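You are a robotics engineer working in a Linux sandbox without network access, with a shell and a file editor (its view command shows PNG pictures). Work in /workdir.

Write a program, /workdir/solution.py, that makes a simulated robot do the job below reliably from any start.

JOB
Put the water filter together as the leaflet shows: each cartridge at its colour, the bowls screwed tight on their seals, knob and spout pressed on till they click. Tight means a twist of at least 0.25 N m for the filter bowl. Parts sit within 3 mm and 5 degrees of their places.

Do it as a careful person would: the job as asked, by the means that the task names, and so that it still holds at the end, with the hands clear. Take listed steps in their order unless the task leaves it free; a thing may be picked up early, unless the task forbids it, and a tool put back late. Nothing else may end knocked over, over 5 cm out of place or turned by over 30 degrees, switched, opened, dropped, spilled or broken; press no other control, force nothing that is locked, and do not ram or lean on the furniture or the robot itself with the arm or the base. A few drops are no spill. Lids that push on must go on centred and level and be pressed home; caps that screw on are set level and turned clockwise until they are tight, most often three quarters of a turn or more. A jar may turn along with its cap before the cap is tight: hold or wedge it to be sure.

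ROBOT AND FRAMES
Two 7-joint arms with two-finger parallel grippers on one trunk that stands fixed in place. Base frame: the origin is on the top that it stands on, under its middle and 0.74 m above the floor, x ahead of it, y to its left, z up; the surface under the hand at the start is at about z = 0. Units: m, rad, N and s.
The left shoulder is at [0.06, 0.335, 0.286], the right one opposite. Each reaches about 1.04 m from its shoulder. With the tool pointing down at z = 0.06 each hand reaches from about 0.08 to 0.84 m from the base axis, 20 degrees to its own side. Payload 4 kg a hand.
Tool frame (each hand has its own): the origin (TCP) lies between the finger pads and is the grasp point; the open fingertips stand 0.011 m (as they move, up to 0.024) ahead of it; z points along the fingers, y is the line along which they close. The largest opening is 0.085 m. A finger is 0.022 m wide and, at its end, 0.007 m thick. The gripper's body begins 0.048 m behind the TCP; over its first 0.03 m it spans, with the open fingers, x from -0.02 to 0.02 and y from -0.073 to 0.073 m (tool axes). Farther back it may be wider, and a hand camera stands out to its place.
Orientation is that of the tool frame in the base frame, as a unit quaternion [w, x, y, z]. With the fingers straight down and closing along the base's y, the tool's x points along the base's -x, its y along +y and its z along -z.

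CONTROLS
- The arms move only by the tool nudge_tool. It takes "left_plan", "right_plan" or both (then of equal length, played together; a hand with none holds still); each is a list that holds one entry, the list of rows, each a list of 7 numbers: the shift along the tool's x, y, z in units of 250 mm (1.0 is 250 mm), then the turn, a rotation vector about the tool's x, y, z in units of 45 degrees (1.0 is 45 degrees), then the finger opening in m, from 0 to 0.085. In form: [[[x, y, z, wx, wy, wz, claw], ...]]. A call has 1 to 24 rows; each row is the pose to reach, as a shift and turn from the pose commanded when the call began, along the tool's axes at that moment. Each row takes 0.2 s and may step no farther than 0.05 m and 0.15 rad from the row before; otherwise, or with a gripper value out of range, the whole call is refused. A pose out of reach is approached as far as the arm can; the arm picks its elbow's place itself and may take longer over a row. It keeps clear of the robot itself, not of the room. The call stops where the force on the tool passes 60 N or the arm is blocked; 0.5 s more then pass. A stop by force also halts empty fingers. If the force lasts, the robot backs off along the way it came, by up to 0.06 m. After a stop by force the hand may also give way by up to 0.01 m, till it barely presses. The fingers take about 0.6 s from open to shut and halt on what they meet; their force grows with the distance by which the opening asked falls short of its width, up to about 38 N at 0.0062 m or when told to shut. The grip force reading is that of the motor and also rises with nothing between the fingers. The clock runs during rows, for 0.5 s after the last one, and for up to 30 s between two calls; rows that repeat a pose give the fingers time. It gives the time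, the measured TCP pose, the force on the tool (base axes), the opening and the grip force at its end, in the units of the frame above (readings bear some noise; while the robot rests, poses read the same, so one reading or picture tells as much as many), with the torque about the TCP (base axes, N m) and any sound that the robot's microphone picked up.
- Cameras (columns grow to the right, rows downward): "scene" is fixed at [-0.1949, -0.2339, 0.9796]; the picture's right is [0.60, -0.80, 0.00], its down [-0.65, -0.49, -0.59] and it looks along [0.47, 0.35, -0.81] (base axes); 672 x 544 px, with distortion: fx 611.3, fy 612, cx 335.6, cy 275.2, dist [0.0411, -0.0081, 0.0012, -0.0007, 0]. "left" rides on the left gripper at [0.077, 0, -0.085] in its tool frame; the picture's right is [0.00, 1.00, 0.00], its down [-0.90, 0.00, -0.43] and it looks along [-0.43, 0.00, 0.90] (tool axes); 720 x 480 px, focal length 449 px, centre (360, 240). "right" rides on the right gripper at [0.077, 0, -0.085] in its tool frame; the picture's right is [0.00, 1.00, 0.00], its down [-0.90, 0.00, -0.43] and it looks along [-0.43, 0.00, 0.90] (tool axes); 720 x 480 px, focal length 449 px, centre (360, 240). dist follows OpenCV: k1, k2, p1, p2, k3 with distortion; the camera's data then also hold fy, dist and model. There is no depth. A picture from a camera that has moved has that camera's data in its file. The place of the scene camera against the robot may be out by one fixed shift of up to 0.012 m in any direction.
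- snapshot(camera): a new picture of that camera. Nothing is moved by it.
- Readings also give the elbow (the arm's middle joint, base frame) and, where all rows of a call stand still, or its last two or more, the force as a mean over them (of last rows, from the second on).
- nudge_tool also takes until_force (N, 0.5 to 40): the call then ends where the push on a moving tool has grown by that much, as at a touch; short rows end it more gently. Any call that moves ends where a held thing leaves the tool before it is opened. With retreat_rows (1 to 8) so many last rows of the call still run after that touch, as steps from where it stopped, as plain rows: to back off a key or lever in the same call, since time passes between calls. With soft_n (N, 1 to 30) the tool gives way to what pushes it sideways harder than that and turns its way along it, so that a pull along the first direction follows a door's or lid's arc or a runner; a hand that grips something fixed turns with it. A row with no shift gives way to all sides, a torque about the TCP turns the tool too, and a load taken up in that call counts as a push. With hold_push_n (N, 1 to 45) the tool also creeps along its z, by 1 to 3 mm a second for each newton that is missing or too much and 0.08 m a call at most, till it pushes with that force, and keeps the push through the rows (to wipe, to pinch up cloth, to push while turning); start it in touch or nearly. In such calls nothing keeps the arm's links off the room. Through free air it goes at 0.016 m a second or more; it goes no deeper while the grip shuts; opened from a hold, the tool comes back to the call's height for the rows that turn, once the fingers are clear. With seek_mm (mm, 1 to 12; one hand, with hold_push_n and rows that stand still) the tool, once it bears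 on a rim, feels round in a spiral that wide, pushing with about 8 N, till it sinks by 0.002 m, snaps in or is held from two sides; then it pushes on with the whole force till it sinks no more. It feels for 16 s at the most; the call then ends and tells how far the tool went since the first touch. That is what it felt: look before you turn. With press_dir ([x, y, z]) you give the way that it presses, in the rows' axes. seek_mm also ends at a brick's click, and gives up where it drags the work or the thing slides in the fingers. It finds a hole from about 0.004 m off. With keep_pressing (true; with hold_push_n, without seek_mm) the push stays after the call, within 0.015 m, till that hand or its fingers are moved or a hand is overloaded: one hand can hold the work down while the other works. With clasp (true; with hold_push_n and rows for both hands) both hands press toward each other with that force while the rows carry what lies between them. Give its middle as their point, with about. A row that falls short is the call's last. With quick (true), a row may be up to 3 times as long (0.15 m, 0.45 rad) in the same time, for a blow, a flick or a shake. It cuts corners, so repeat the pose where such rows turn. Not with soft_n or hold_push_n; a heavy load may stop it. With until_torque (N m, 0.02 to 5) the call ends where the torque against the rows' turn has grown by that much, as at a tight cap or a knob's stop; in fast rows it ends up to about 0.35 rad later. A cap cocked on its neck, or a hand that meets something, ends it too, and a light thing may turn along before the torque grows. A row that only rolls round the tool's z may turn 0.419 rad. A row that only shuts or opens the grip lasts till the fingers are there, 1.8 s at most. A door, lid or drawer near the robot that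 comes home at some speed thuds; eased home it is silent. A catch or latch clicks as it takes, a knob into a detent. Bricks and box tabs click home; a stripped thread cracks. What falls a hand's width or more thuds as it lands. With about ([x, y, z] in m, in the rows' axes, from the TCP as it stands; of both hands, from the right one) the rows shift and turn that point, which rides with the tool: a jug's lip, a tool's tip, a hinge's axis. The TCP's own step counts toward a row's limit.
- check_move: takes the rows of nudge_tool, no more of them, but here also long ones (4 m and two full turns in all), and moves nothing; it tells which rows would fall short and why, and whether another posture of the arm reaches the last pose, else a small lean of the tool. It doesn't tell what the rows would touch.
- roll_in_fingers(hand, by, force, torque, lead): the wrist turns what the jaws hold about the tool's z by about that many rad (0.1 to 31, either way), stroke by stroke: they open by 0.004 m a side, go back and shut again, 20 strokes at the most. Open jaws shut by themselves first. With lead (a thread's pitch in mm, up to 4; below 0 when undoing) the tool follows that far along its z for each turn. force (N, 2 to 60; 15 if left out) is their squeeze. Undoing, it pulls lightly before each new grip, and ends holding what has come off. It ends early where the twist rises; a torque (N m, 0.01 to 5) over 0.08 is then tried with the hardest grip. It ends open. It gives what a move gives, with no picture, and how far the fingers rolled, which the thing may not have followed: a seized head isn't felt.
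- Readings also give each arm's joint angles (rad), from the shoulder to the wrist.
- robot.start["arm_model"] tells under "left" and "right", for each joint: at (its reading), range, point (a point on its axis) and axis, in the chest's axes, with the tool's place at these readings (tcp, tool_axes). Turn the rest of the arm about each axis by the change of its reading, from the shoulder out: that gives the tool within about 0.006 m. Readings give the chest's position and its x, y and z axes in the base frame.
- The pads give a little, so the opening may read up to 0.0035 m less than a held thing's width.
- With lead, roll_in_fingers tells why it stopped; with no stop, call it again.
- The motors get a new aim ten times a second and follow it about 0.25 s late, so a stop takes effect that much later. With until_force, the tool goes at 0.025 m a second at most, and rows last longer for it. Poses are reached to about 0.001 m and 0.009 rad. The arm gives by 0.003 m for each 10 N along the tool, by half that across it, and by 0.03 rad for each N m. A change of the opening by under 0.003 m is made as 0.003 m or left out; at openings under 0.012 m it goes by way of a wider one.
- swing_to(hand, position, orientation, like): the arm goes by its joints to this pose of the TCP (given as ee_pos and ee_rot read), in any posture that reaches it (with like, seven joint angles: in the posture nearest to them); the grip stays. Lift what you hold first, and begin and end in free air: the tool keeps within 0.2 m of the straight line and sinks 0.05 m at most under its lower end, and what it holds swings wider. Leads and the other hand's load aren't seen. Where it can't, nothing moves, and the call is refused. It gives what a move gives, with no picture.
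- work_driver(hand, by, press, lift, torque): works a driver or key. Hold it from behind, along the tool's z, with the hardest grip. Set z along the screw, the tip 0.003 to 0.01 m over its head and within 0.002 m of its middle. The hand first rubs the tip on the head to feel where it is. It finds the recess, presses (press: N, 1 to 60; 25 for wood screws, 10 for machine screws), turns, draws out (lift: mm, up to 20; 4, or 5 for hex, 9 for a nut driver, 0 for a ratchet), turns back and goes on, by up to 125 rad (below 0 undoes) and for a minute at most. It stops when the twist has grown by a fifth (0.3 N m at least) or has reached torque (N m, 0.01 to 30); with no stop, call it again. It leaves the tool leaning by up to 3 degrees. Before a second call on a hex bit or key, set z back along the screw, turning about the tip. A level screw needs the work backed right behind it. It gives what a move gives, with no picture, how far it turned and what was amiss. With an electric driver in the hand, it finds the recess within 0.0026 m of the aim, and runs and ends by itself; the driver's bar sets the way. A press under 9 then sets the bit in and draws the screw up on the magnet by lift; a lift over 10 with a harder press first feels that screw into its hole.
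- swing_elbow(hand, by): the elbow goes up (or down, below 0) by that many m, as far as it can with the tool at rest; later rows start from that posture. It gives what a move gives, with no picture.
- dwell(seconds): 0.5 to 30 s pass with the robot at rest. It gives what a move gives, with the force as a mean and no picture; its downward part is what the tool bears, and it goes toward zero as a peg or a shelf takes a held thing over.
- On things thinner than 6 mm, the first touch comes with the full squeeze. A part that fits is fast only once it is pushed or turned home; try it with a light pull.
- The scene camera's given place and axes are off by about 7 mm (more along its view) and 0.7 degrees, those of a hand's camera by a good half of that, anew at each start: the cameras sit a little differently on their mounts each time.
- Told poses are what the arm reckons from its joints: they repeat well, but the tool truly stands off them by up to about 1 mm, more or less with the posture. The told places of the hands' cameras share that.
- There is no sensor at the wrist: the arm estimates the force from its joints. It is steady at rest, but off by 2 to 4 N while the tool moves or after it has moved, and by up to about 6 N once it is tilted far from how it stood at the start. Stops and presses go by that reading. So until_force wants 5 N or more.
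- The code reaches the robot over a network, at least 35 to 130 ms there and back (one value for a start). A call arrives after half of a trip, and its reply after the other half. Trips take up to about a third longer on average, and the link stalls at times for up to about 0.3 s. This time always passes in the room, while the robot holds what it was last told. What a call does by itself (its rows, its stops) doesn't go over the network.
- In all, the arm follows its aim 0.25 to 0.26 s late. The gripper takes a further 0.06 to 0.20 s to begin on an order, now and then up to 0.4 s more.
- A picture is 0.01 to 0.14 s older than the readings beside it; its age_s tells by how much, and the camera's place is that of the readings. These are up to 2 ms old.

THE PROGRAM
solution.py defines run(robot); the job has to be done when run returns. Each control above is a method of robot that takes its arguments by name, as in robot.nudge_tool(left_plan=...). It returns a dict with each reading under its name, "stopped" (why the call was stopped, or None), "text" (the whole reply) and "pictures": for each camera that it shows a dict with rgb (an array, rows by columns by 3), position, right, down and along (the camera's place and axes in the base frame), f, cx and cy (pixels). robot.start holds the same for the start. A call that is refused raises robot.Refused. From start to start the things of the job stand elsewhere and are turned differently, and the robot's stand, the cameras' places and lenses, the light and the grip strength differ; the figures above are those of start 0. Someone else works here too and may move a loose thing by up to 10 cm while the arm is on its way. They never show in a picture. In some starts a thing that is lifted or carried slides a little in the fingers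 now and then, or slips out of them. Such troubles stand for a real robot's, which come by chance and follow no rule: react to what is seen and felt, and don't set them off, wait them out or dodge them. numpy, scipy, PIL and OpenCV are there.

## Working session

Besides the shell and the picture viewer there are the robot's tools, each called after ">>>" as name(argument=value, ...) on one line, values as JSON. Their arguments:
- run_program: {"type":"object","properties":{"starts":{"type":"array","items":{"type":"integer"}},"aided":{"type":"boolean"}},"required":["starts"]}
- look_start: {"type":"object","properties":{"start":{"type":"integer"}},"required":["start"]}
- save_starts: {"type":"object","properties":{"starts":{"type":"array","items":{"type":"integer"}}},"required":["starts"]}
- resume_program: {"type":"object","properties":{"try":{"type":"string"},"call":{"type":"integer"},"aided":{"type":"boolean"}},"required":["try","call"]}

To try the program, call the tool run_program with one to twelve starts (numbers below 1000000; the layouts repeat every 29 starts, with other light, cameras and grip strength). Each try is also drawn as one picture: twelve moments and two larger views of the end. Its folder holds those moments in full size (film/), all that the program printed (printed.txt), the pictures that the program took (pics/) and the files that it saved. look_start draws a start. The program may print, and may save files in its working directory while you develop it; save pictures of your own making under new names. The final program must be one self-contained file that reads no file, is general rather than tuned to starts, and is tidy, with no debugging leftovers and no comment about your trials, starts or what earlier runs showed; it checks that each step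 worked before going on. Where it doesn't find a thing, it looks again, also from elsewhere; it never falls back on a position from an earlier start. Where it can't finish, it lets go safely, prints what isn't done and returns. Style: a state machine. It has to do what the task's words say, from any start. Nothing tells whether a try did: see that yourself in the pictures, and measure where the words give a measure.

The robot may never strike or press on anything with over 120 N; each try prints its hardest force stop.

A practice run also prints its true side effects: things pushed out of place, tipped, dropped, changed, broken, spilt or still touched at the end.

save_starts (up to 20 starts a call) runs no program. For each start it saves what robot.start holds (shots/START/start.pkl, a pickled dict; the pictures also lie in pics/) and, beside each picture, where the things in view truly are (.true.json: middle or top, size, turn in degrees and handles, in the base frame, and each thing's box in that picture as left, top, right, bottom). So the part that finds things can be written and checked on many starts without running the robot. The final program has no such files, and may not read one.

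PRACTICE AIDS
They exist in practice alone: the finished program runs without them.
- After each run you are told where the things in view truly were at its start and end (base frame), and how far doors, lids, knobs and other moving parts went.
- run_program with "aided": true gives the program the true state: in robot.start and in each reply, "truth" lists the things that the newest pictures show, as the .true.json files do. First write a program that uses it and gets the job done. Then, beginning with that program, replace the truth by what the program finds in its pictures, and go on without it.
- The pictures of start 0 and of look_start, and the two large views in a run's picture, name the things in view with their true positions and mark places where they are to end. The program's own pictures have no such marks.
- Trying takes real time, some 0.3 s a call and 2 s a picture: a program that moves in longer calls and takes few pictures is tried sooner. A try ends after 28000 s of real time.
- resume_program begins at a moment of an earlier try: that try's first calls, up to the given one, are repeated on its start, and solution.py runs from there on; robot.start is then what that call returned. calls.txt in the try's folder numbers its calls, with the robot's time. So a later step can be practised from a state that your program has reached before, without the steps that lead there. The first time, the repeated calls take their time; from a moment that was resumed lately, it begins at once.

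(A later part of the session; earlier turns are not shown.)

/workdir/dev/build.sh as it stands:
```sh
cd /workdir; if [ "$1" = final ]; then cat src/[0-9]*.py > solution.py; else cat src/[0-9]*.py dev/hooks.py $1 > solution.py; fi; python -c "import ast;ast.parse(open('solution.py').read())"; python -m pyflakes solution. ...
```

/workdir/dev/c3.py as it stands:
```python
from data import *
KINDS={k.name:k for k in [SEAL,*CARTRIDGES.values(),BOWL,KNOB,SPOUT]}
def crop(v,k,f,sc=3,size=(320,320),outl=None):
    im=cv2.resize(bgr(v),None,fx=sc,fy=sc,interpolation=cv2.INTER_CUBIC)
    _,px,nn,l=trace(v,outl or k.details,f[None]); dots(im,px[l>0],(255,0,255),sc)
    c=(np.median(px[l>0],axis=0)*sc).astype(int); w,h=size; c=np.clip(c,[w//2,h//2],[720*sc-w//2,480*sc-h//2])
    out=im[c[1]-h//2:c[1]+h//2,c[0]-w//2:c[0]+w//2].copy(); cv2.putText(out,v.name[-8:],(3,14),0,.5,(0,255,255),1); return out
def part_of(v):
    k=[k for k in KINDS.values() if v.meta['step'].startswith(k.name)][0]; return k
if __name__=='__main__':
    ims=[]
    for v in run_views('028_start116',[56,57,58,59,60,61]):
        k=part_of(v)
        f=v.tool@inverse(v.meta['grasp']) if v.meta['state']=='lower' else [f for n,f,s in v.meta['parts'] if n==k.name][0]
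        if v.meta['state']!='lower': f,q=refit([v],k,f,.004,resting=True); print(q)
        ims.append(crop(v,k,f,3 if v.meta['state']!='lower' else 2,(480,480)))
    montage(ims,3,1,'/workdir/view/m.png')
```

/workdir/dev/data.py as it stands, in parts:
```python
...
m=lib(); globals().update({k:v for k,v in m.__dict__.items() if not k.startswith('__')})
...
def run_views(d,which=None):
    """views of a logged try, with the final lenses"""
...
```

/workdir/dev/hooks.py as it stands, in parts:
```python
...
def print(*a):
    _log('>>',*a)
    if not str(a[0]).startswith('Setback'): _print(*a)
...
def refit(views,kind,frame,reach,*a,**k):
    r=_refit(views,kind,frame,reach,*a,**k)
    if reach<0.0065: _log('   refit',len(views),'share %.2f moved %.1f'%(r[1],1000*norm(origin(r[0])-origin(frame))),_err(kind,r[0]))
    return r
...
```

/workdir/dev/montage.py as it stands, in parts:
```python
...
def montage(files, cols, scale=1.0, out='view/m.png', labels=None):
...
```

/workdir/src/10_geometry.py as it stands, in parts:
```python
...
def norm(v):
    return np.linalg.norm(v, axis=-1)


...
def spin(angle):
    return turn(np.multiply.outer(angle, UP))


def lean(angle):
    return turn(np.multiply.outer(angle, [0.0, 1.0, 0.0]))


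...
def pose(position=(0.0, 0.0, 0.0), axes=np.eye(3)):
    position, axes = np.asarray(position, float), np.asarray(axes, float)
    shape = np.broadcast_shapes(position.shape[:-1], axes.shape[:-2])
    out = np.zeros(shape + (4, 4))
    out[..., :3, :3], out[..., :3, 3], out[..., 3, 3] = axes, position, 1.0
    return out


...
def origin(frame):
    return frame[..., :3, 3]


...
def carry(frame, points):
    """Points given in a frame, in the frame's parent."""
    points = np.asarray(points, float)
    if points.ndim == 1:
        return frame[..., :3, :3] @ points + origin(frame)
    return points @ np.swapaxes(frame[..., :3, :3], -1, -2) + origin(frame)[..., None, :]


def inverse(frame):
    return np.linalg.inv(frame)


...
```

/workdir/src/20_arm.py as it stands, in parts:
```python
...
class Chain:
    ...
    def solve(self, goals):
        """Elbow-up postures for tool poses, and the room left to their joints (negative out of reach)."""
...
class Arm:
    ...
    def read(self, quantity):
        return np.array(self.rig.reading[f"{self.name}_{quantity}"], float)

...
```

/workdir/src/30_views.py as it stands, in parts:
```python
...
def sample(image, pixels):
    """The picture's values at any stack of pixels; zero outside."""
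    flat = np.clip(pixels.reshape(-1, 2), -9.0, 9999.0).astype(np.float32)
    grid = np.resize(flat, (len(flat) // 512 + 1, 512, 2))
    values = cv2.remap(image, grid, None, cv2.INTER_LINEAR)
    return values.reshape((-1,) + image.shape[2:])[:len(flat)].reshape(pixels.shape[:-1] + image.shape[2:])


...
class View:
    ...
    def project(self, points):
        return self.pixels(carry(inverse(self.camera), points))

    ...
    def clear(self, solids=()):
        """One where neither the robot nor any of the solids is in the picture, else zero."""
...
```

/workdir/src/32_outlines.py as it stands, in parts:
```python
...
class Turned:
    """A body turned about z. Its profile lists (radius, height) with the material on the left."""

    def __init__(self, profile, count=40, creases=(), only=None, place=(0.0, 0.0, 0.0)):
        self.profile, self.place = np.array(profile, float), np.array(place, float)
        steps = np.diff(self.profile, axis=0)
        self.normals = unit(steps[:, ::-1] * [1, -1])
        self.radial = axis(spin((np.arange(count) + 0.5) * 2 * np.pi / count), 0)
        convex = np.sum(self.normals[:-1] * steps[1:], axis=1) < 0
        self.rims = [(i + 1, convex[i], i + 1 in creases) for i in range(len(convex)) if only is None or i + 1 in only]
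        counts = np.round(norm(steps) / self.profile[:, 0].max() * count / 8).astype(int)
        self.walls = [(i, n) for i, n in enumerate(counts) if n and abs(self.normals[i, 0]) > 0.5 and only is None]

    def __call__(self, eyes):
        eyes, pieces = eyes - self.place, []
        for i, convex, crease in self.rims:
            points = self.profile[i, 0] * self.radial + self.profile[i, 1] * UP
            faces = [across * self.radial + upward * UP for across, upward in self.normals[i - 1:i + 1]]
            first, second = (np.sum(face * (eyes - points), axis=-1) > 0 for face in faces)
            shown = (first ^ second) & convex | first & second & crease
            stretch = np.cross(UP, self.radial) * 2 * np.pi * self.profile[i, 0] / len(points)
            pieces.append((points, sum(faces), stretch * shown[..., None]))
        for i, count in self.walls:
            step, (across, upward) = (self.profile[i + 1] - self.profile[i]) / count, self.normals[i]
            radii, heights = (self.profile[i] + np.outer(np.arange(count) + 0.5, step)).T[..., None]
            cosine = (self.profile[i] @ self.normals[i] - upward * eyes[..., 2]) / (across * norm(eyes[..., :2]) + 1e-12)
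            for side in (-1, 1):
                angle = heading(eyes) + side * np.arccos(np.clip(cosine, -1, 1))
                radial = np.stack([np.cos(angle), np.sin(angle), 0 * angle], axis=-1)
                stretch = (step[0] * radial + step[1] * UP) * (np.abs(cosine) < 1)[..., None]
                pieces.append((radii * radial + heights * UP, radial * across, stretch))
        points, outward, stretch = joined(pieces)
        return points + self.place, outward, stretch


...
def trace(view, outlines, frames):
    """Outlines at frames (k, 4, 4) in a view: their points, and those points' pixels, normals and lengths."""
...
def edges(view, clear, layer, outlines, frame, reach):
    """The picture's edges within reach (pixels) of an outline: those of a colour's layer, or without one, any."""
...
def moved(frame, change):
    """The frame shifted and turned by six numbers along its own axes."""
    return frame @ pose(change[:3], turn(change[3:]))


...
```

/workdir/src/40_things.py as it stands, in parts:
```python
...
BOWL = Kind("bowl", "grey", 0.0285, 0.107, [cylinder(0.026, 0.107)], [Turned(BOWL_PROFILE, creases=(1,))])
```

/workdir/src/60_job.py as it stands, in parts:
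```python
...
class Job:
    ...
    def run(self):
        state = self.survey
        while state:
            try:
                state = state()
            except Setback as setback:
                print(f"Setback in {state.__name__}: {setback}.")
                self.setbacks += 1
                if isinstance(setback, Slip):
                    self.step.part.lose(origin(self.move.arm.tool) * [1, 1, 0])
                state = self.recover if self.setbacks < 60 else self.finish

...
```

>>> run_program(starts=[145,146,147,148,149,150,151,152,153,154,155,156], aided=true)

```text
start 145: the program ran to its end; ended at 1130 s after 553 calls; force stops 0; side effects: none; picture: runs/031_start145/film.png
truly, at the start (base frame, m): rubber seal middle [0.244, 0.319, 0.023], turned -87.0 degrees; white cartridge middle [0.453, 0.507, 0.052], turned -85.0 degrees; rubber seal middle [0.248, 0.239, 0.023], turned -87.0 degrees; green cartridge middle [0.326, 0.573, 0.052], turned 80.0 degrees; rubber seal middle [0.252, 0.16, 0.023], turned -87.0 degrees; black cartridge middle [0.177, 0.42, 0.052], turned -42.0 degrees; filter bowl middle [0.193, -0.097, 0.028], turned -83.0 degrees; filter bowl middle [0.413, -0.061, 0.028], turned 94.0 degrees; filter bowl middle [0.447, -0.258, 0.028], turned 146.0 degrees; spout middle [0.257, 0.055, 0.086], turned 3.0 degrees; tap knob middle [0.12, 0.05, 0.013], turned 103.0 degrees; leaflet middle [0.627, 0.27, 0.133], turned -97.0 degrees
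truly, at the end (base frame, m): rubber seal middle [0.394, 0.328, 0.037], turned -69.0 degrees; white cartridge middle [0.395, 0.328, 0.086], turned -102.0 degrees; rubber seal middle [0.394, 0.24, 0.037], turned -90.0 degrees; green cartridge middle [0.395, 0.24, 0.086], turned 14.0 degrees; rubber seal middle [0.394, 0.152, 0.037], turned -90.0 degrees; black cartridge middle [0.395, 0.152, 0.086], turned -12.0 degrees; filter bowl middle [0.395, 0.24, 0.093], turned -176.0 degrees; filter bowl middle [0.395, 0.328, 0.093], turned -19.0 degrees; filter bowl middle [0.395, 0.152, 0.093], turned -138.0 degrees; spout middle [0.385, 0.065, 0.111], turned -90.0 degrees; tap knob middle [0.368, 0.065, 0.055], turned 134.0 degrees
The water filter is put together.
setbacks 0

start 146: the program ran to its end; ended at 1083 s after 517 calls; force stops 0; side effects: none; picture: runs/031_start146/film.png
truly, at the start (base frame, m): rubber seal middle [0.261, 0.2, 0.023], turned -100.0 degrees; white cartridge middle [0.448, 0.344, 0.052], turned 166.0 degrees; rubber seal middle [0.247, 0.121, 0.023], turned -100.0 degrees; green cartridge middle [0.421, 0.448, 0.052], turned -64.0 degrees; rubber seal middle [0.234, 0.042, 0.023], turned -100.0 degrees; black cartridge middle [0.338, 0.38, 0.052], turned -111.0 degrees; filter bowl middle [0.242, -0.243, 0.028], turned -123.0 degrees; filter bowl middle [0.529, -0.096, 0.028], turned -104.0 degrees; filter bowl middle [0.424, -0.234, 0.028], turned -99.0 degrees; spout middle [0.216, -0.061, 0.086], turned -10.0 degrees; tap knob middle [0.119, -0.104, 0.013], turned -70.0 degrees; leaflet middle [0.637, 0.226, 0.133], turned -98.0 degrees; parts board middle [0.242, 0.09, 0.016], turned -100.0 degrees
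truly, at the end (base frame, m): rubber seal middle [0.394, 0.229, 0.037], turned -87.0 degrees; white cartridge middle [0.394, 0.228, 0.086], turned 147.0 degrees; rubber seal middle [0.394, 0.141, 0.037], turned -90.0 degrees; green cartridge middle [0.395, 0.14, 0.086], turned -116.0 degrees; rubber seal middle [0.395, 0.052, 0.037], turned -98.0 degrees; black cartridge middle [0.395, 0.051, 0.086], turned -175.0 degrees; filter bowl middle [0.395, 0.052, 0.093], turned 146.0 degrees; filter bowl middle [0.395, 0.228, 0.093], turned -37.0 degrees; filter bowl middle [0.395, 0.14, 0.093], turned 150.0 degrees; spout middle [0.385, -0.034, 0.111], turned -91.0 degrees; tap knob middle [0.368, -0.035, 0.055], turned -41.0 degrees
The water filter is put together.
setbacks 0

start 147: the program ran to its end; ended at 1199 s after 603 calls; force stops 0; side effects: none; picture: runs/031_start147/film.png
truly, at the start (base frame, m): rubber seal middle [0.237, 0.281, 0.023], turned -99.0 degrees; white cartridge middle [0.369, 0.466, 0.052], turned -106.0 degrees; rubber seal middle [0.224, 0.202, 0.023], turned -99.0 degrees; green cartridge middle [0.448, 0.367, 0.052], turned -94.0 degrees; rubber seal middle [0.212, 0.123, 0.023], turned -99.0 degrees; black cartridge middle [0.282, 0.43, 0.052], turned -21.0 degrees; filter bowl middle [0.271, -0.188, 0.028], turned -38.0 degrees; filter bowl middle [0.538, -0.117, 0.028], turned 99.0 degrees; filter bowl middle [0.438, -0.242, 0.028], turned -36.0 degrees; spout middle [0.196, 0.02, 0.086], turned -9.0 degrees; tap knob middle [0.205, -0.09, 0.013], turned -5.0 degrees; leaflet middle [0.647, 0.191, 0.133], turned -83.0 degrees; parts board middle [0.219, 0.171, 0.016], turned -99.0 degrees
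truly, at the end (base frame, m): rubber seal middle [0.395, 0.278, 0.037], turned -25.0 degrees; white cartridge middle [0.396, 0.278, 0.086], turned -144.0 degrees; rubber seal middle [0.395, 0.191, 0.037], turned -98.0 degrees; green cartridge middle [0.395, 0.191, 0.086], turned -119.0 degrees; rubber seal middle [0.395, 0.102, 0.037], turned -103.0 degrees; black cartridge middle [0.396, 0.102, 0.086], turned 55.0 degrees; filter bowl middle [0.395, 0.19, 0.093], turned -169.0 degrees; filter bowl middle [0.395, 0.278, 0.093], turned -12.0 degrees; filter bowl middle [0.395, 0.102, 0.093], turned 161.0 degrees; spout middle [0.385, 0.015, 0.111], turned -90.0 degrees; tap knob middle [0.368, 0.015, 0.055], turned 23.0 degrees
The water filter is put together.
setbacks 1

start 148: the program ran to its end; ended at 205 s after 114 calls; force stops 0; side effects: none; picture: runs/031_start148/film.png
truly, at the start (base frame, m): rubber seal middle [0.292, 0.281, 0.023], turned -94.0 degrees; white cartridge middle [0.496, 0.354, 0.052], turned 177.0 degrees; rubber seal middle [0.286, 0.201, 0.023], turned -94.0 degrees; green cartridge middle [0.418, 0.454, 0.052], turned -77.0 degrees; rubber seal middle [0.28, 0.121, 0.023], turned -94.0 degrees; black cartridge middle [0.269, 0.413, 0.052], turned -76.0 degrees; filter bowl middle [0.153, 0.013, 0.028], turned 107.0 degrees; filter bowl middle [0.339, -0.085, 0.054], turned -117.0 degrees; filter bowl middle [0.253, -0.19, 0.028], turned -80.0 degrees; spout middle [0.272, 0.017, 0.086], turned -4.0 degrees; tap knob middle [0.191, 0.088, 0.013], turned 166.0 degrees; parts board middle [0.284, 0.169, 0.016], turned -94.0 degrees; leaflet middle [0.654, 0.24, 0.133], turned -87.0 degrees
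truly, at the end (base frame, m): rubber seal middle [0.292, 0.281, 0.023], turned -94.0 degrees; white cartridge middle [0.496, 0.354, 0.052], turned 177.0 degrees; rubber seal middle [0.286, 0.201, 0.023], turned -94.0 degrees; green cartridge middle [0.418, 0.454, 0.052], turned -77.0 degrees; rubber seal middle [0.28, 0.121, 0.023], turned -94.0 degrees; black cartridge middle [0.269, 0.413, 0.052], turned -76.0 degrees; filter bowl middle [0.153, 0.013, 0.028], turned 107.0 degrees; filter bowl middle [0.339, -0.085, 0.054], turned -117.0 degrees; filter bowl middle [0.253, -0.19, 0.028], turned -80.0 degrees; spout middle [0.272, 0.017, 0.086], turned -4.0 degrees; tap knob middle [0.191, 0.088, 0.013], turned 166.0 degrees
Not done: seal at the white neck, seal at the green neck, seal at the black neck, white cartridge at the white neck, green cartridge at the green neck, black cartridge at the black neck, bowl at the white neck, bowl at the green neck, bowl at the black neck, knob, spout, finding the bowl.
setbacks 0

start 149: the program ran to its end; ended at 1168 s after 637 calls; force stops 0; side effects: none; picture: runs/031_start149/film.png
truly, at the start (base frame, m): rubber seal middle [0.255, 0.221, 0.023], turned -87.0 degrees; white cartridge middle [0.52, 0.372, 0.052], turned 16.0 degrees; rubber seal middle [0.26, 0.141, 0.023], turned -87.0 degrees; green cartridge middle [0.303, 0.307, 0.052], turned 174.0 degrees; rubber seal middle [0.264, 0.061, 0.023], turned -87.0 degrees; black cartridge middle [0.26, 0.366, 0.052], turned 123.0 degrees; filter bowl middle [0.12, -0.209, 0.028], turned 136.0 degrees; filter bowl middle [0.407, -0.248, 0.028], turned -108.0 degrees; filter bowl middle [0.461, -0.369, 0.028], turned 42.0 degrees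; spout middle [0.27, -0.043, 0.086], turned 3.0 degrees; tap knob middle [0.307, -0.206, 0.013], turned 106.0 degrees; leaflet middle [0.603, 0.069, 0.133], turned -97.0 degrees; parts board middle [0.262, 0.109, 0.016], turned -87.0 degrees
truly, at the end (base frame, m): rubber seal middle [0.395, 0.003, 0.037], turned -103.0 degrees; white cartridge middle [0.395, 0.179, 0.086], turned -20.0 degrees; rubber seal middle [0.394, 0.178, 0.037], turned 121.0 degrees; green cartridge middle [0.395, 0.09, 0.086], turned -165.0 degrees; rubber seal middle [0.394, 0.09, 0.037], turned -68.0 degrees; black cartridge middle [0.395, 0.002, 0.086], turned 145.0 degrees; filter bowl middle [0.395, 0.09, 0.093], turned 152.0 degrees; filter bowl middle [0.395, 0.178, 0.093], turned 152.0 degrees; filter bowl middle [0.395, 0.002, 0.093], turned -173.0 degrees; spout middle [0.385, -0.085, 0.111], turned -90.0 degrees; tap knob middle [0.368, -0.085, 0.055], turned 116.0 degrees
The water filter is put together.
setbacks 4

start 150: the program ran to its end; ended at 381 s after 237 calls; force stops 0; side effects: none; picture: runs/031_start150/film.png
truly, at the start (base frame, m): rubber seal middle [0.271, 0.286, 0.023], turned -95.0 degrees; white cartridge middle [0.505, 0.273, 0.052], turned 111.0 degrees; rubber seal middle [0.264, 0.207, 0.023], turned -95.0 degrees; green cartridge middle [0.37, 0.518, 0.052], turned -95.0 degrees; rubber seal middle [0.257, 0.127, 0.023], turned -95.0 degrees; black cartridge middle [0.352, 0.343, 0.052], turned -20.0 degrees; filter bowl middle [0.167, -0.169, 0.028], turned 8.0 degrees; filter bowl middle [0.485, -0.14, 0.028], turned -33.0 degrees; filter bowl middle [0.34, -0.212, 0.028], turned -72.0 degrees; spout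 middle [0.248, 0.023, 0.086], turned -5.0 degrees; tap knob middle [0.282, -0.074, 0.013], turned -175.0 degrees; parts board middle [0.261, 0.175, 0.016], turned -95.0 degrees; leaflet middle [0.665, 0.073, 0.133], turned -88.0 degrees
truly, at the end (base frame, m): rubber seal middle [0.271, 0.286, 0.023], turned -95.0 degrees; white cartridge middle [0.505, 0.273, 0.052], turned 111.0 degrees; rubber seal middle [0.395, 0.228, 0.037], turned -89.0 degrees; green cartridge middle [0.37, 0.518, 0.052], turned -95.0 degrees; rubber seal middle [0.395, 0.14, 0.037], turned -100.0 degrees; black cartridge middle [0.352, 0.343, 0.052], turned -20.0 degrees; filter bowl middle [0.167, -0.169, 0.028], turned 8.0 degrees; filter bowl middle [0.485, -0.14, 0.028], turned -33.0 degrees; filter bowl middle [0.34, -0.212, 0.028], turned -72.0 degrees; spout middle [0.249, 0.023, 0.086], turned -5.0 degrees; tap knob middle [0.282, -0.074, 0.013], turned -175.0 degrees
Not done: seal at the black neck, white cartridge at the white neck, green cartridge at the green neck, black cartridge at the black neck, bowl at the white neck, bowl at the green neck, bowl at the black neck, knob, spout.
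setbacks 4

start 151: the program ran to its end; ended at 1249 s after 509 calls; force stops 0; side effects: none; picture: runs/031_start151/film.png
truly, at the start (base frame, m): rubber seal middle [0.19, 0.288, 0.023], turned -85.0 degrees; white cartridge middle [0.323, 0.459, 0.052], turned 26.0 degrees; rubber seal middle [0.197, 0.208, 0.023], turned -85.0 degrees; green cartridge middle [0.392, 0.543, 0.052], turned -153.0 degrees; rubber seal middle [0.205, 0.128, 0.023], turned -85.0 degrees; black cartridge middle [0.241, 0.378, 0.052], turned 33.0 degrees; filter bowl middle [0.437, -0.146, 0.028], turned 107.0 degrees; filter bowl middle [0.497, -0.262, 0.028], turned -174.0 degrees; spout middle [0.215, 0.024, 0.086], turned 5.0 degrees; tap knob middle [0.099, 0.01, 0.013], turned 119.0 degrees; leaflet middle [0.568, 0.174, 0.133], turned -78.0 degrees
truly, at the end (base frame, m): rubber seal middle [0.344, 0.052, 0.037], turned -93.0 degrees; white cartridge middle [0.345, 0.228, 0.086], turned -22.0 degrees; rubber seal middle [0.345, 0.229, 0.037], turned -86.0 degrees; green cartridge middle [0.345, 0.14, 0.086], turned 144.0 degrees; rubber seal middle [0.344, 0.14, 0.037], turned -80.0 degrees; black cartridge middle [0.345, 0.052, 0.086], turned 53.0 degrees; filter bowl middle [0.345, 0.14, 0.093], turned 167.0 degrees; filter bowl middle [0.345, 0.228, 0.093], turned -10.0 degrees; filter bowl middle [0.345, 0.052, 0.093], turned 166.0 degrees; spout middle [0.215, 0.022, 0.086], turned 5.0 degrees; tap knob middle [0.099, 0.01, 0.013], turned 119.0 degrees; parts board middle [0.201, 0.174, 0.016], turned -85.0 degrees
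Not done: knob, spout.
setbacks 7

start 152: the program ran to its end; ended at 260 s after 158 calls; force stops 0; side effects: none; picture: runs/031_start152/film.png
truly, at the start (base frame, m): rubber seal middle [0.199, 0.261, 0.023], turned -73.0 degrees; white cartridge middle [0.376, 0.329, 0.052], turned -126.0 degrees; rubber seal middle [0.223, 0.185, 0.023], turned -73.0 degrees; green cartridge middle [0.306, 0.456, 0.052], turned -162.0 degrees; rubber seal middle [0.246, 0.108, 0.023], turned -73.0 degrees; filter bowl middle [0.221, -0.154, 0.028], turned 71.0 degrees; filter bowl middle [0.526, -0.27, 0.028], turned 55.0 degrees; filter bowl middle [0.39, -0.273, 0.028], turned -12.0 degrees; spout middle [0.277, 0.009, 0.086], turned 17.0 degrees; tap knob middle [0.181, -0.068, 0.013], turned -82.0 degrees; leaflet middle [0.629, 0.124, 0.133], turned -79.0 degrees; parts board middle [0.232, 0.154, 0.016], turned -73.0 degrees
truly, at the end (base frame, m): rubber seal middle [0.199, 0.261, 0.023], turned -73.0 degrees; white cartridge middle [0.376, 0.329, 0.052], turned -126.0 degrees; rubber seal middle [0.23, 0.19, 0.022], turned -73.0 degrees; green cartridge middle [0.306, 0.456, 0.052], turned -162.0 degrees; rubber seal middle [0.246, 0.108, 0.023], turned -73.0 degrees; black cartridge middle [0.107, 0.252, 0.052], turned -118.0 degrees; filter bowl middle [0.221, -0.154, 0.028], turned 71.0 degrees; filter bowl middle [0.526, -0.27, 0.028], turned 55.0 degrees; filter bowl middle [0.39, -0.273, 0.028], turned -12.0 degrees; spout middle [0.276, 0.009, 0.086], turned 17.0 degrees; tap knob middle [0.181, -0.068, 0.013], turned -82.0 degrees
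Not done: seal at the white neck, seal at the green neck, seal at the black neck, white cartridge at the white neck, green cartridge at the green neck, black cartridge at the black neck, bowl at the white neck, bowl at the green neck, bowl at the black neck, knob, spout.
setbacks 4

start 153: the program ran to its end; ended at 717 s after 409 calls; force stops 0; side effects: none; picture: runs/031_start153/film.png
truly, at the start (base frame, m): rubber seal middle [0.214, 0.263, 0.023], turned -85.0 degrees; white cartridge middle [0.383, 0.316, 0.052], turned -134.0 degrees; rubber seal middle [0.221, 0.184, 0.023], turned -85.0 degrees; green cartridge middle [0.409, 0.404, 0.052], turned 55.0 degrees; rubber seal middle [0.229, 0.104, 0.023], turned -85.0 degrees; black cartridge middle [0.31, 0.386, 0.052], turned 16.0 degrees; filter bowl middle [0.266, -0.226, 0.028], turned -54.0 degrees; filter bowl middle [0.467, -0.219, 0.028], turned -97.0 degrees; filter bowl middle [0.364, -0.365, 0.028], turned -116.0 degrees; spout middle [0.238, 0.0, 0.086], turned 5.0 degrees; tap knob middle [0.287, -0.044, 0.013], turned -3.0 degrees; leaflet middle [0.598, 0.138, 0.133], turned -78.0 degrees; parts board middle [0.224, 0.152, 0.016], turned -85.0 degrees
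truly, at the end (base frame, m): rubber seal middle [0.395, 0.053, 0.037], turned -101.0 degrees; white cartridge middle [0.395, 0.228, 0.086], turned -142.0 degrees; rubber seal middle [0.395, 0.228, 0.037], turned -72.0 degrees; green cartridge middle [0.396, 0.14, 0.086], turned 11.0 degrees; rubber seal middle [0.394, 0.14, 0.037], turned -91.0 degrees; black cartridge middle [0.394, 0.052, 0.086], turned -39.0 degrees; filter bowl middle [0.313, 0.401, 0.029], turned -30.0 degrees; filter bowl middle [0.395, 0.228, 0.093], turned 145.0 degrees; filter bowl middle [0.364, -0.365, 0.028], turned -116.0 degrees; spout middle [0.238, 0.0, 0.086], turned 5.0 degrees; tap knob middle [0.287, -0.044, 0.013], turned -3.0 degrees
Not done: bowl at the green neck, bowl at the black neck, knob, spout.
setbacks 3

start 154: the program ran to its end; ended at 1125 s after 536 calls; force stops 0; side effects: none; picture: runs/031_start154/film.png
truly, at the start (base frame, m): rubber seal middle [0.255, 0.276, 0.023], turned -90.0 degrees; white cartridge middle [0.612, 0.362, 0.052], turned -112.0 degrees; rubber seal middle [0.255, 0.196, 0.023], turned -90.0 degrees; green cartridge middle [0.461, 0.436, 0.052], turned -164.0 degrees; rubber seal middle [0.256, 0.116, 0.023], turned -90.0 degrees; black cartridge middle [0.279, 0.388, 0.052], turned 0.0 degrees; filter bowl middle [0.15, -0.103, 0.028], turned 130.0 degrees; filter bowl middle [0.399, -0.17, 0.028], turned -57.0 degrees; filter bowl middle [0.394, -0.346, 0.028], turned -2.0 degrees; spout middle [0.256, 0.012, 0.086], turned 0.0 degrees; tap knob middle [0.251, -0.147, 0.013], turned -50.0 degrees; leaflet middle [0.647, 0.103, 0.133], turned -86.0 degrees; parts board middle [0.256, 0.164,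 0.016], turned -90.0 degrees
truly, at the end (base frame, m): rubber seal middle [0.395, 0.052, 0.037], turned -103.0 degrees; white cartridge middle [0.395, 0.228, 0.086], turned -167.0 degrees; rubber seal middle [0.395, 0.227, 0.037], turned -77.0 degrees; green cartridge middle [0.395, 0.14, 0.086], turned 158.0 degrees; rubber seal middle [0.395, 0.139, 0.037], turned -96.0 degrees; black cartridge middle [0.395, 0.052, 0.086], turned 86.0 degrees; filter bowl middle [0.395, 0.14, 0.093], turned -149.0 degrees; filter bowl middle [0.395, 0.228, 0.093], turned -36.0 degrees; filter bowl middle [0.395, 0.052, 0.093], turned -171.0 degrees; spout middle [0.385, -0.035, 0.111], turned -90.0 degrees; tap knob middle [0.368, -0.035, 0.055], turned -39.0 degrees
The water filter is put together.
setbacks 0

start 155: the program ran to its end; ended at 168 s after 88 calls; force stops 0; side effects: none; picture: runs/031_start155/film.png
truly, at the start (base frame, m): rubber seal middle [0.23, 0.405, 0.023], turned -102.0 degrees; white cartridge middle [0.465, 0.551, 0.052], turned -169.0 degrees; rubber seal middle [0.214, 0.327, 0.023], turned -102.0 degrees; green cartridge middle [0.262, 0.571, 0.052], turned 123.0 degrees; rubber seal middle [0.198, 0.249, 0.023], turned -102.0 degrees; black cartridge middle [0.354, 0.477, 0.052], turned -3.0 degrees; filter bowl middle [0.284, -0.051, 0.028], turned -167.0 degrees; filter bowl middle [0.417, 0.009, 0.028], turned 139.0 degrees; filter bowl middle [0.283, -0.21, 0.028], turned 158.0 degrees; spout middle [0.177, 0.146, 0.086], turned -12.0 degrees; leaflet middle [0.592, 0.136, 0.133], turned -90.0 degrees; parts board middle [0.207, 0.296, 0.016], turned -102.0 degrees
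truly, at the end (base frame, m): rubber seal middle [0.23, 0.405, 0.023], turned -102.0 degrees; white cartridge middle [0.465, 0.551, 0.052], turned -169.0 degrees; rubber seal middle [0.214, 0.327, 0.023], turned -102.0 degrees; green cartridge middle [0.262, 0.571, 0.052], turned 123.0 degrees; rubber seal middle [0.198, 0.249, 0.023], turned -102.0 degrees; black cartridge middle [0.354, 0.477, 0.052], turned -3.0 degrees; filter bowl middle [0.284, -0.051, 0.028], turned -167.0 degrees; filter bowl middle [0.417, 0.009, 0.028], turned 139.0 degrees; filter bowl middle [0.283, -0.21, 0.028], turned 158.0 degrees; spout middle [0.177, 0.146, 0.086], turned -12.0 degrees; tap knob middle [0.126, 0.06, 0.013], turned -144.0 degrees
Not done: seal at the white neck, seal at the green neck, seal at the black neck, white cartridge at the white neck, green cartridge at the green neck, black cartridge at the black neck, bowl at the white neck, bowl at the green neck, bowl at the black neck, knob, spout.
setbacks 4

start 156: the program ran to its end; ended at 1254 s after 654 calls; force stops 0; side effects: none; picture: runs/031_start156/film.png
truly, at the start (base frame, m): rubber seal middle [0.209, 0.298, 0.023], turned -90.0 degrees; white cartridge middle [0.325, 0.389, 0.052], turned 162.0 degrees; rubber seal middle [0.209, 0.218, 0.023], turned -90.0 degrees; green cartridge middle [0.397, 0.516, 0.052], turned 84.0 degrees; rubber seal middle [0.209, 0.138, 0.023], turned -90.0 degrees; black cartridge middle [0.211, 0.443, 0.052], turned 120.0 degrees; filter bowl middle [0.242, -0.136, 0.028], turned 130.0 degrees; filter bowl middle [0.458, -0.264, 0.028], turned 42.0 degrees; filter bowl middle [0.281, -0.275, 0.028], turned 117.0 degrees; spout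 middle [0.209, 0.034, 0.086], turned 0.0 degrees; tap knob middle [0.258, -0.045, 0.013], turned -63.0 degrees; leaflet middle [0.572, 0.075, 0.133], turned -95.0 degrees; parts board middle [0.209, 0.186, 0.016], turned -90.0 degrees
truly, at the end (base frame, m): rubber seal middle [0.344, 0.052, 0.037], turned -103.0 degrees; white cartridge middle [0.345, 0.228, 0.086], turned 139.0 degrees; rubber seal middle [0.344, 0.229, 0.037], turned -85.0 degrees; green cartridge middle [0.346, 0.14, 0.086], turned 15.0 degrees; rubber seal middle [0.345, 0.139, 0.037], turned -79.0 degrees; black cartridge middle [0.345, 0.053, 0.086], turned 65.0 degrees; filter bowl middle [0.345, 0.228, 0.093], turned -47.0 degrees; filter bowl middle [0.345, 0.052, 0.093], turned -169.0 degrees; filter bowl middle [0.345, 0.14, 0.093], turned 153.0 degrees; spout middle [0.316, -0.082, 0.008], turned 6.0 degrees; tap knob middle [0.318, -0.035, 0.055], turned -58.0 degrees
Not done: spout.
setbacks 4
```

```bash
cd /workdir && cat > dev/sb.sh <<'E'
for d in /workdir/runs/$1*; do echo "== $(basename $d)"; awk '/\[.*\] #/{s=$0; sub(/.*\[/,"",s); sub(/\].*/,"",s)} /#[0-9]+$/{n=$NF} /WRONG|>> [^N]|!!|STAGING|Trace|Error|lost \[.+\]/{ if ($0 !~ /put together/) print substr($0,1,150) "  {" s " " n "}"}' $d/log.txt; done
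E
sh dev/sb.sh 031 | sed 's/Setback in //; s/  */ /g'
```

```text
== 031_start145
 44.2 lost ['bowl'] { #3}
 703.8 left hold [0.0, 0.0, 30.0] tilt -130 STAGING [343.0, 547.0, 28.0] cpu 1.8 {bowl at the green neck #66}
== 031_start146
== 031_start147
 42.4 lost ['bowl'] { #3}
 559.3 WRONG END {bowl at the white neck #61}
 570.1 >> bring: the left hand has no clear way. {bowl at the white neck #64}
 722.0 left hold [0.0, 0.0, 60.0] tilt -90 STAGING [342.0, 495.0, 28.0] cpu 0.5 {bowl at the green neck #71}
== 031_start148
 45.8 lost ['bowl'] { #3}
 199.0 lost ['bowl'] { #7}
== 031_start149
 191.9 >> bring: the part slipped out of the left hand. {seal at the white neck #21}
 439.3 >> pick: the green cartridge is not where it was. {green cartridge at the green neck #51}
 480.7 >> lower: the green cartridge does not go down into its place. {green cartridge at the green neck #55}
 566.5 >> lower: the black cartridge does not go down into its place. {black cartridge at the black neck #67}
 924.0 WRONG END {bowl at the black neck #84}
== 031_start150
 45.4 lost ['bowl'] { #3}
 354.9 >> loosen: no hand can get at the seal. {seal at the black neck #40}
 361.0 >> loosen: no hand can get at the seal. {seal at the black neck #42}
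 367.2 >> loosen: no hand can get at the seal. {seal at the black neck #44}
 373.4 >> loosen: no hand can get at the seal. {seal at the black neck #46}
== 031_start151
 257.2 >> plan: no hand can bring the seal to its place. {seal at the green neck #28}
 350.5 !! None reach {seal at the black neck #35}
 431.2 >> pick: the white cartridge is not where it was. {white cartridge at the white neck #43}
 542.5 WRONG END {bowl at the white neck #59}
 896.0 WRONG END {bowl at the black neck #67}
 925.2 >> bring: the right hand fell short by 0.016 m and 0.02 rad. {bowl at the black neck #70}
 927.2 !! stopped in row 2 (left hand): the arm was blocked (hand on the other arm); the commanded pose is now the measured one {bowl at the black neck #70}
1216.1 >> examine: the two pictures of the knob don't agree. {knob #75}
1218.1 >> examine: no camera can be brought to see the place. {knob #77}
1228.7 >> examine: no camera can be brought to see the place. {knob #77}
1239.1 >> examine: no camera can be brought to see the place. {knob #77}
== 031_start152
 48.4 lost ['bowl', 'bowl', 'knob'] { #3}
 226.8 >> plan: no hand can bring the seal to its place. {seal at the white neck #28}
 234.7 >> plan: no hand can bring the seal to its place. {seal at the white neck #30}
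 242.7 >> plan: no hand can bring the seal to its place. {seal at the white neck #32}
 250.6 >> plan: no hand can bring the seal to its place. {seal at the white neck #34}
== 031_start153
 660.2 WRONG END {bowl at the green neck #58}
 660.2 left hold [0.0, 0.0, 85.0] tilt 75 STAGING [314.0, 401.0, 0.0] cpu 0.8 {bowl at the green neck #60}
 660.2 >> pick: the left hand has no clear way. {bowl at the green neck #60}
 668.5 WRONG END {bowl at the green neck #60}
 668.5 left hold [0.0, 0.0, 85.0] tilt 75 STAGING [314.0, 401.0, 0.0] cpu 0.8 {bowl at the green neck #62}
 668.5 >> pick: the left hand has no clear way. {bowl at the green neck #62}
 676.9 WRONG END {bowl at the green neck #62}
 676.9 left hold [0.0, 0.0, 85.0] tilt 75 STAGING [314.0, 401.0, 0.0] cpu 0.8 {bowl at the green neck #64}
 676.9 >> pick: the left hand has no clear way. {bowl at the green neck #64}
 685.0 left hold [0.0, 0.0, 30.0] tilt -130 STAGING [341.0, 447.0, 29.0] cpu 0.6 {bowl at the green neck #66}
== 031_start154
 49.0 lost ['white cartridge'] { #3}
 682.6 left hold [0.0, 0.0, 60.0] tilt -90 STAGING [460.0, 447.0, 29.0] cpu 0.6 {bowl at the green neck #62}
== 031_start155
 131.0 >> loosen: the right hand has no clear way. {seal at the white neck #17}
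 143.5 >> loosen: the right hand has no clear way. {seal at the white neck #19}
 155.9 >> loosen: the right hand has no clear way. {seal at the white neck #21}
 168.4 >> loosen: the right hand has no clear way. {seal at the white neck #23}
== 031_start156
 53.8 lost ['black cartridge'] { #3}
 586.9 >> bring: the left hand fell short by 0.013 m and 0.02 rad. {black cartridge at the black neck #59}
 780.1 WRONG END {bowl at the green neck #69}
1152.5 >> lower: the spout does not go down into its place. {spout #85}
1230.4 >> lower: the spout did not click. {spout #97}
1238.7 >> check: the spout does not sit right. {spout #98}
```

```bash
cd /workdir && nproc && free -g | head -2 && python - <<'E'
import re
p='src/32_outlines.py'; s=open(p).read()
s=s.replace('''    """A body turned about z. Its profile lists (radius, height) with the material on the left."""

    def __init__(self, profile, count=40, creases=(), only=None, place=(0.0, 0.0, 0.0)):
        self.profile, self.place = np.array(profile, float), np.array(place, float)''','''    """A body turned about z. Its profile lists (radius, height) with the material on the left.

    The corners listed as creases show where both their faces do, or from all sides if the body is clear.
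    """

    def __init__(self, profile, count=40, creases=(), only=None, place=(0.0, 0.0, 0.0), clear=False):
        self.profile, self.place, self.clear = np.array(profile, float), np.array(place, float), clear''')
s=s.replace("shown = (first ^ second) & convex | first & second & crease","shown = (first ^ second) & convex | (first & second | self.clear) & crease")
open(p,'w').write(s)
E
sh dev/build.sh; cat dev/fake.py; cat > dev/shape.py <<'E'
from c3 import *
def truth_frame(k,t):
    if k is BOWL:
        R=spin(np.radians(t['yaw']-90))@lean(np.radians(t['tilt'])); return pose(t['centre'],R)@pose(-k.middle)
def nearest_truth(v,k):
    tt=[t for t in v.truth if k.name in t['name']]
    if not tt: return None
    return min(tt,key=lambda t:norm(v.project(np.array([t['centre']]))[0]-[360,190]))
def shape_fit(items,make,p0,reaches=(.0015,.001,.0008,.0008),play=(.002,)*3+(.03,)*3,pplay=.002):
    """items: [view,clear,frame,pivot]"""
    p=np.array(p0,float); play=np.array(play); S=[np.zeros(6) for _ in items]
    for reach in reaches:
        A=np.eye(len(p))/pplay**2; b=-(p-p0)/pplay**2; keep=[]; shares=[]
        O=make(p); Op=[make(p+1e-5*e) for e in np.eye(len(p))]
        for it,s in zip(items,S):
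            v,cl,f0,piv=it; fr=lambda s:moved(f0@piv,s*play)@inverse(piv); f=fr(s)
            span=max(reach*v.focal/norm(origin(f)-origin(v.camera)),2.0)
            pts,px,nn,l=(x[0] for x in trace(v,O,f[None])); shown=(l>.05)&(sample(cl,px)>.99)
            P,found,N,w,hit=edges(v,cl,None,O,f,span)
            res=lambda f,P:np.sum((v.project(carry(f,P))-found)*N,axis=1)
            r=res(f,P); J=np.column_stack([res(fr(s+1e-3*e),P)-r for e in np.eye(6)])/1e-3
            K=np.column_stack([res(f,trace(v,o,f[None])[0][0][shown])-r for o in Op])/1e-5
            t=w*hit/((span/4)**2+r**2); H=J.T*t@J+np.eye(6); g=-(J.T@(t*r)+s); C=J.T*t@K; Hi=np.linalg.inv(H)
            A+=K.T*t@K-C.T@Hi@C; b+=-K.T@(t*r)-C.T@Hi@g; keep.append((Hi,g,C)); shares.append(np.sum(w*hit*(abs(r)<1))/max(w.sum(),1e-9))
        d=np.linalg.solve(A,b); p=p+d
        for s,(Hi,g,C) in zip(S,keep): s+=Hi@(g-C@d)
        print((p*1000).round(2),'share %.2f'%np.mean(shares),flush=True)
    return p,[moved(it[2]@it[3],s*play)@inverse(it[3]) for it,s in zip(items,S)]
E
cat > dev/s1.py <<'E'
from shape import *
items=[]
for n in (145,146,147,149,151,153,154,156):
    for v in run_views('031_start%d'%n,lambda x:x['step'] and 'bowl' in x['step'] and x['state']=='pick'):
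        t=nearest_truth(v,BOWL)
        if t: items.append([v,v.clear(),truth_frame(BOWL,t),pose(BOWL.middle)])
print(len(items))
def make(p):
    r0,h0,h1,r1,h2,h3,r2,h4,r3,ri,g0,rj,g1=p
    return [Turned([(0,0),(r0,0),(r0,h0),(r1,h1),(r1,h2),(r2,h3),(r2,h4),(r3,.107),(0,.107)],40),
            Turned([(0,0),(ri,0),(ri,g0),(rj,g1),(0,g1)],40,creases=(1,),clear=True)]
p0=np.array([28.5,13,14.5,27,72,73,28,103,24,24,101,21,104])/1000
p,F=shape_fit(items,make,p0,(.002,.0015,.001,.001,.0008,.0008))
montage([crop(it[0],BOWL,f,2,(500,760),make(p)) for it,f in list(zip(items,F))[2:18:6]],3,1,'/workdir/view/m.png')
E
python dev/s1.py
```

```text
2
               total        used        free      shared  buff/cache   available
Mem:               3           0           3           0           0           3
import pickle,sys,glob,time
def lib(parts=None):
    ns={'__name__':'lib'}
    import types
    m=types.ModuleType('lib'); sys.modules['lib']=m
    for f in sorted(glob.glob('/workdir/src/[0-9]*.py')):
        exec(compile(open(f).read(),f,'exec'),m.__dict__)
    return m
class Fake:
    class Refused(Exception): pass
    def __init__(s,i): s.start=pickle.load(open(f'/workdir/shots/{i}/start.pkl','rb'))
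28
[ 28.82  12.12  14.5   27.2   72.    72.83  28.   103.07  23.37  24.19
 100.56  20.52 104.51] share 0.29Traceback (most recent call last):
  File "/workdir/dev/s1.py", line 13, in <module>
    p,F=shape_fit(items,make,p0,(.002,.0015,.001,.001,.0008,.0008))
        ~~~~~~~~~^^^^^^^^^^^^^^^^^^^^^^^^^^^^^^^^^^^^^^^^^^^^^^^^^^
  File "/workdir/dev/shape.py", line 22, in shape_fit
    K=np.column_stack([res(f,trace(v,o,f[None])[0][0][shown])-r for o in Op])/1e-5
                             ~~~~~~~~~~~~~~~~~~~~~~~~^^^^^^^
IndexError: boolean index did not match indexed array along axis 0; size of axis is 482 but size of corresponding boolean axis is 480
```

View /workdir/view/m.png

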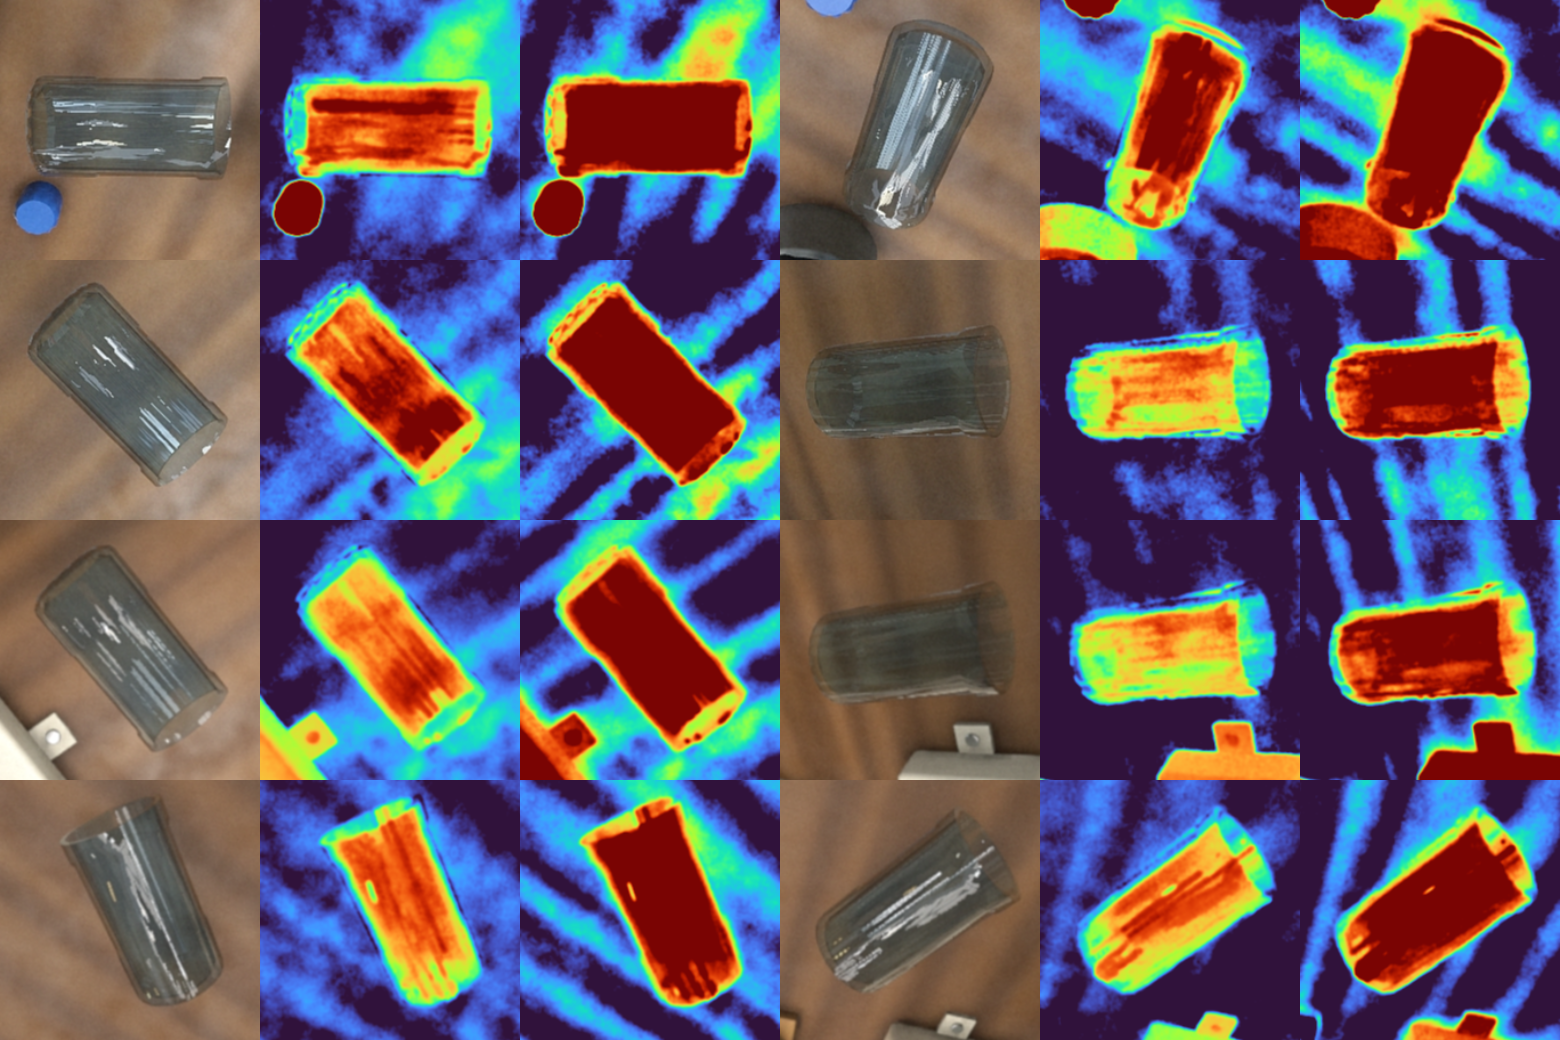

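```bash
cd /workdir && python - <<'E'
p='dev/shape.py'; s=open(p).read()
s=s.replace("        for it,s in zip(items,S):\n            v,cl","        for o in Op:\n            for a,b_ in zip(o,O):\n                if isinstance(a,Turned): a.walls=b_.walls\n        for it,s in zip(items,S):\n            v,cl")
open(p,'w').write(s)
E
python dev/s1.py
```

```text
28
[ 28.82  12.12  14.5   27.2   72.    72.83  28.   103.07  23.37  24.19
 100.56  20.52 104.51] share 0.29
[ 29.01  11.22  14.5   27.36  72.    72.47  28.03 102.88  23.    24.3
 100.02  20.18 104.67] share 0.46
[ 29.09  10.65  14.71  27.44  72.    72.24  28.05 102.76  22.87  24.35
  99.74  20.06 104.69] share 0.57
[ 29.14  10.28  14.98  27.5   72.    72.1   28.05 102.65  22.72  24.38
  99.53  19.85 104.71] share 0.60
[ 29.17  10.19  14.9   27.52  72.    72.01  28.05 102.58  22.62  24.4
  99.38  19.73 104.7 ] share 0.62
[ 29.19  10.1   14.86  27.53  72.    71.95  28.06 102.51  22.54  24.4
  99.22  19.58 104.7 ] share 0.62
```

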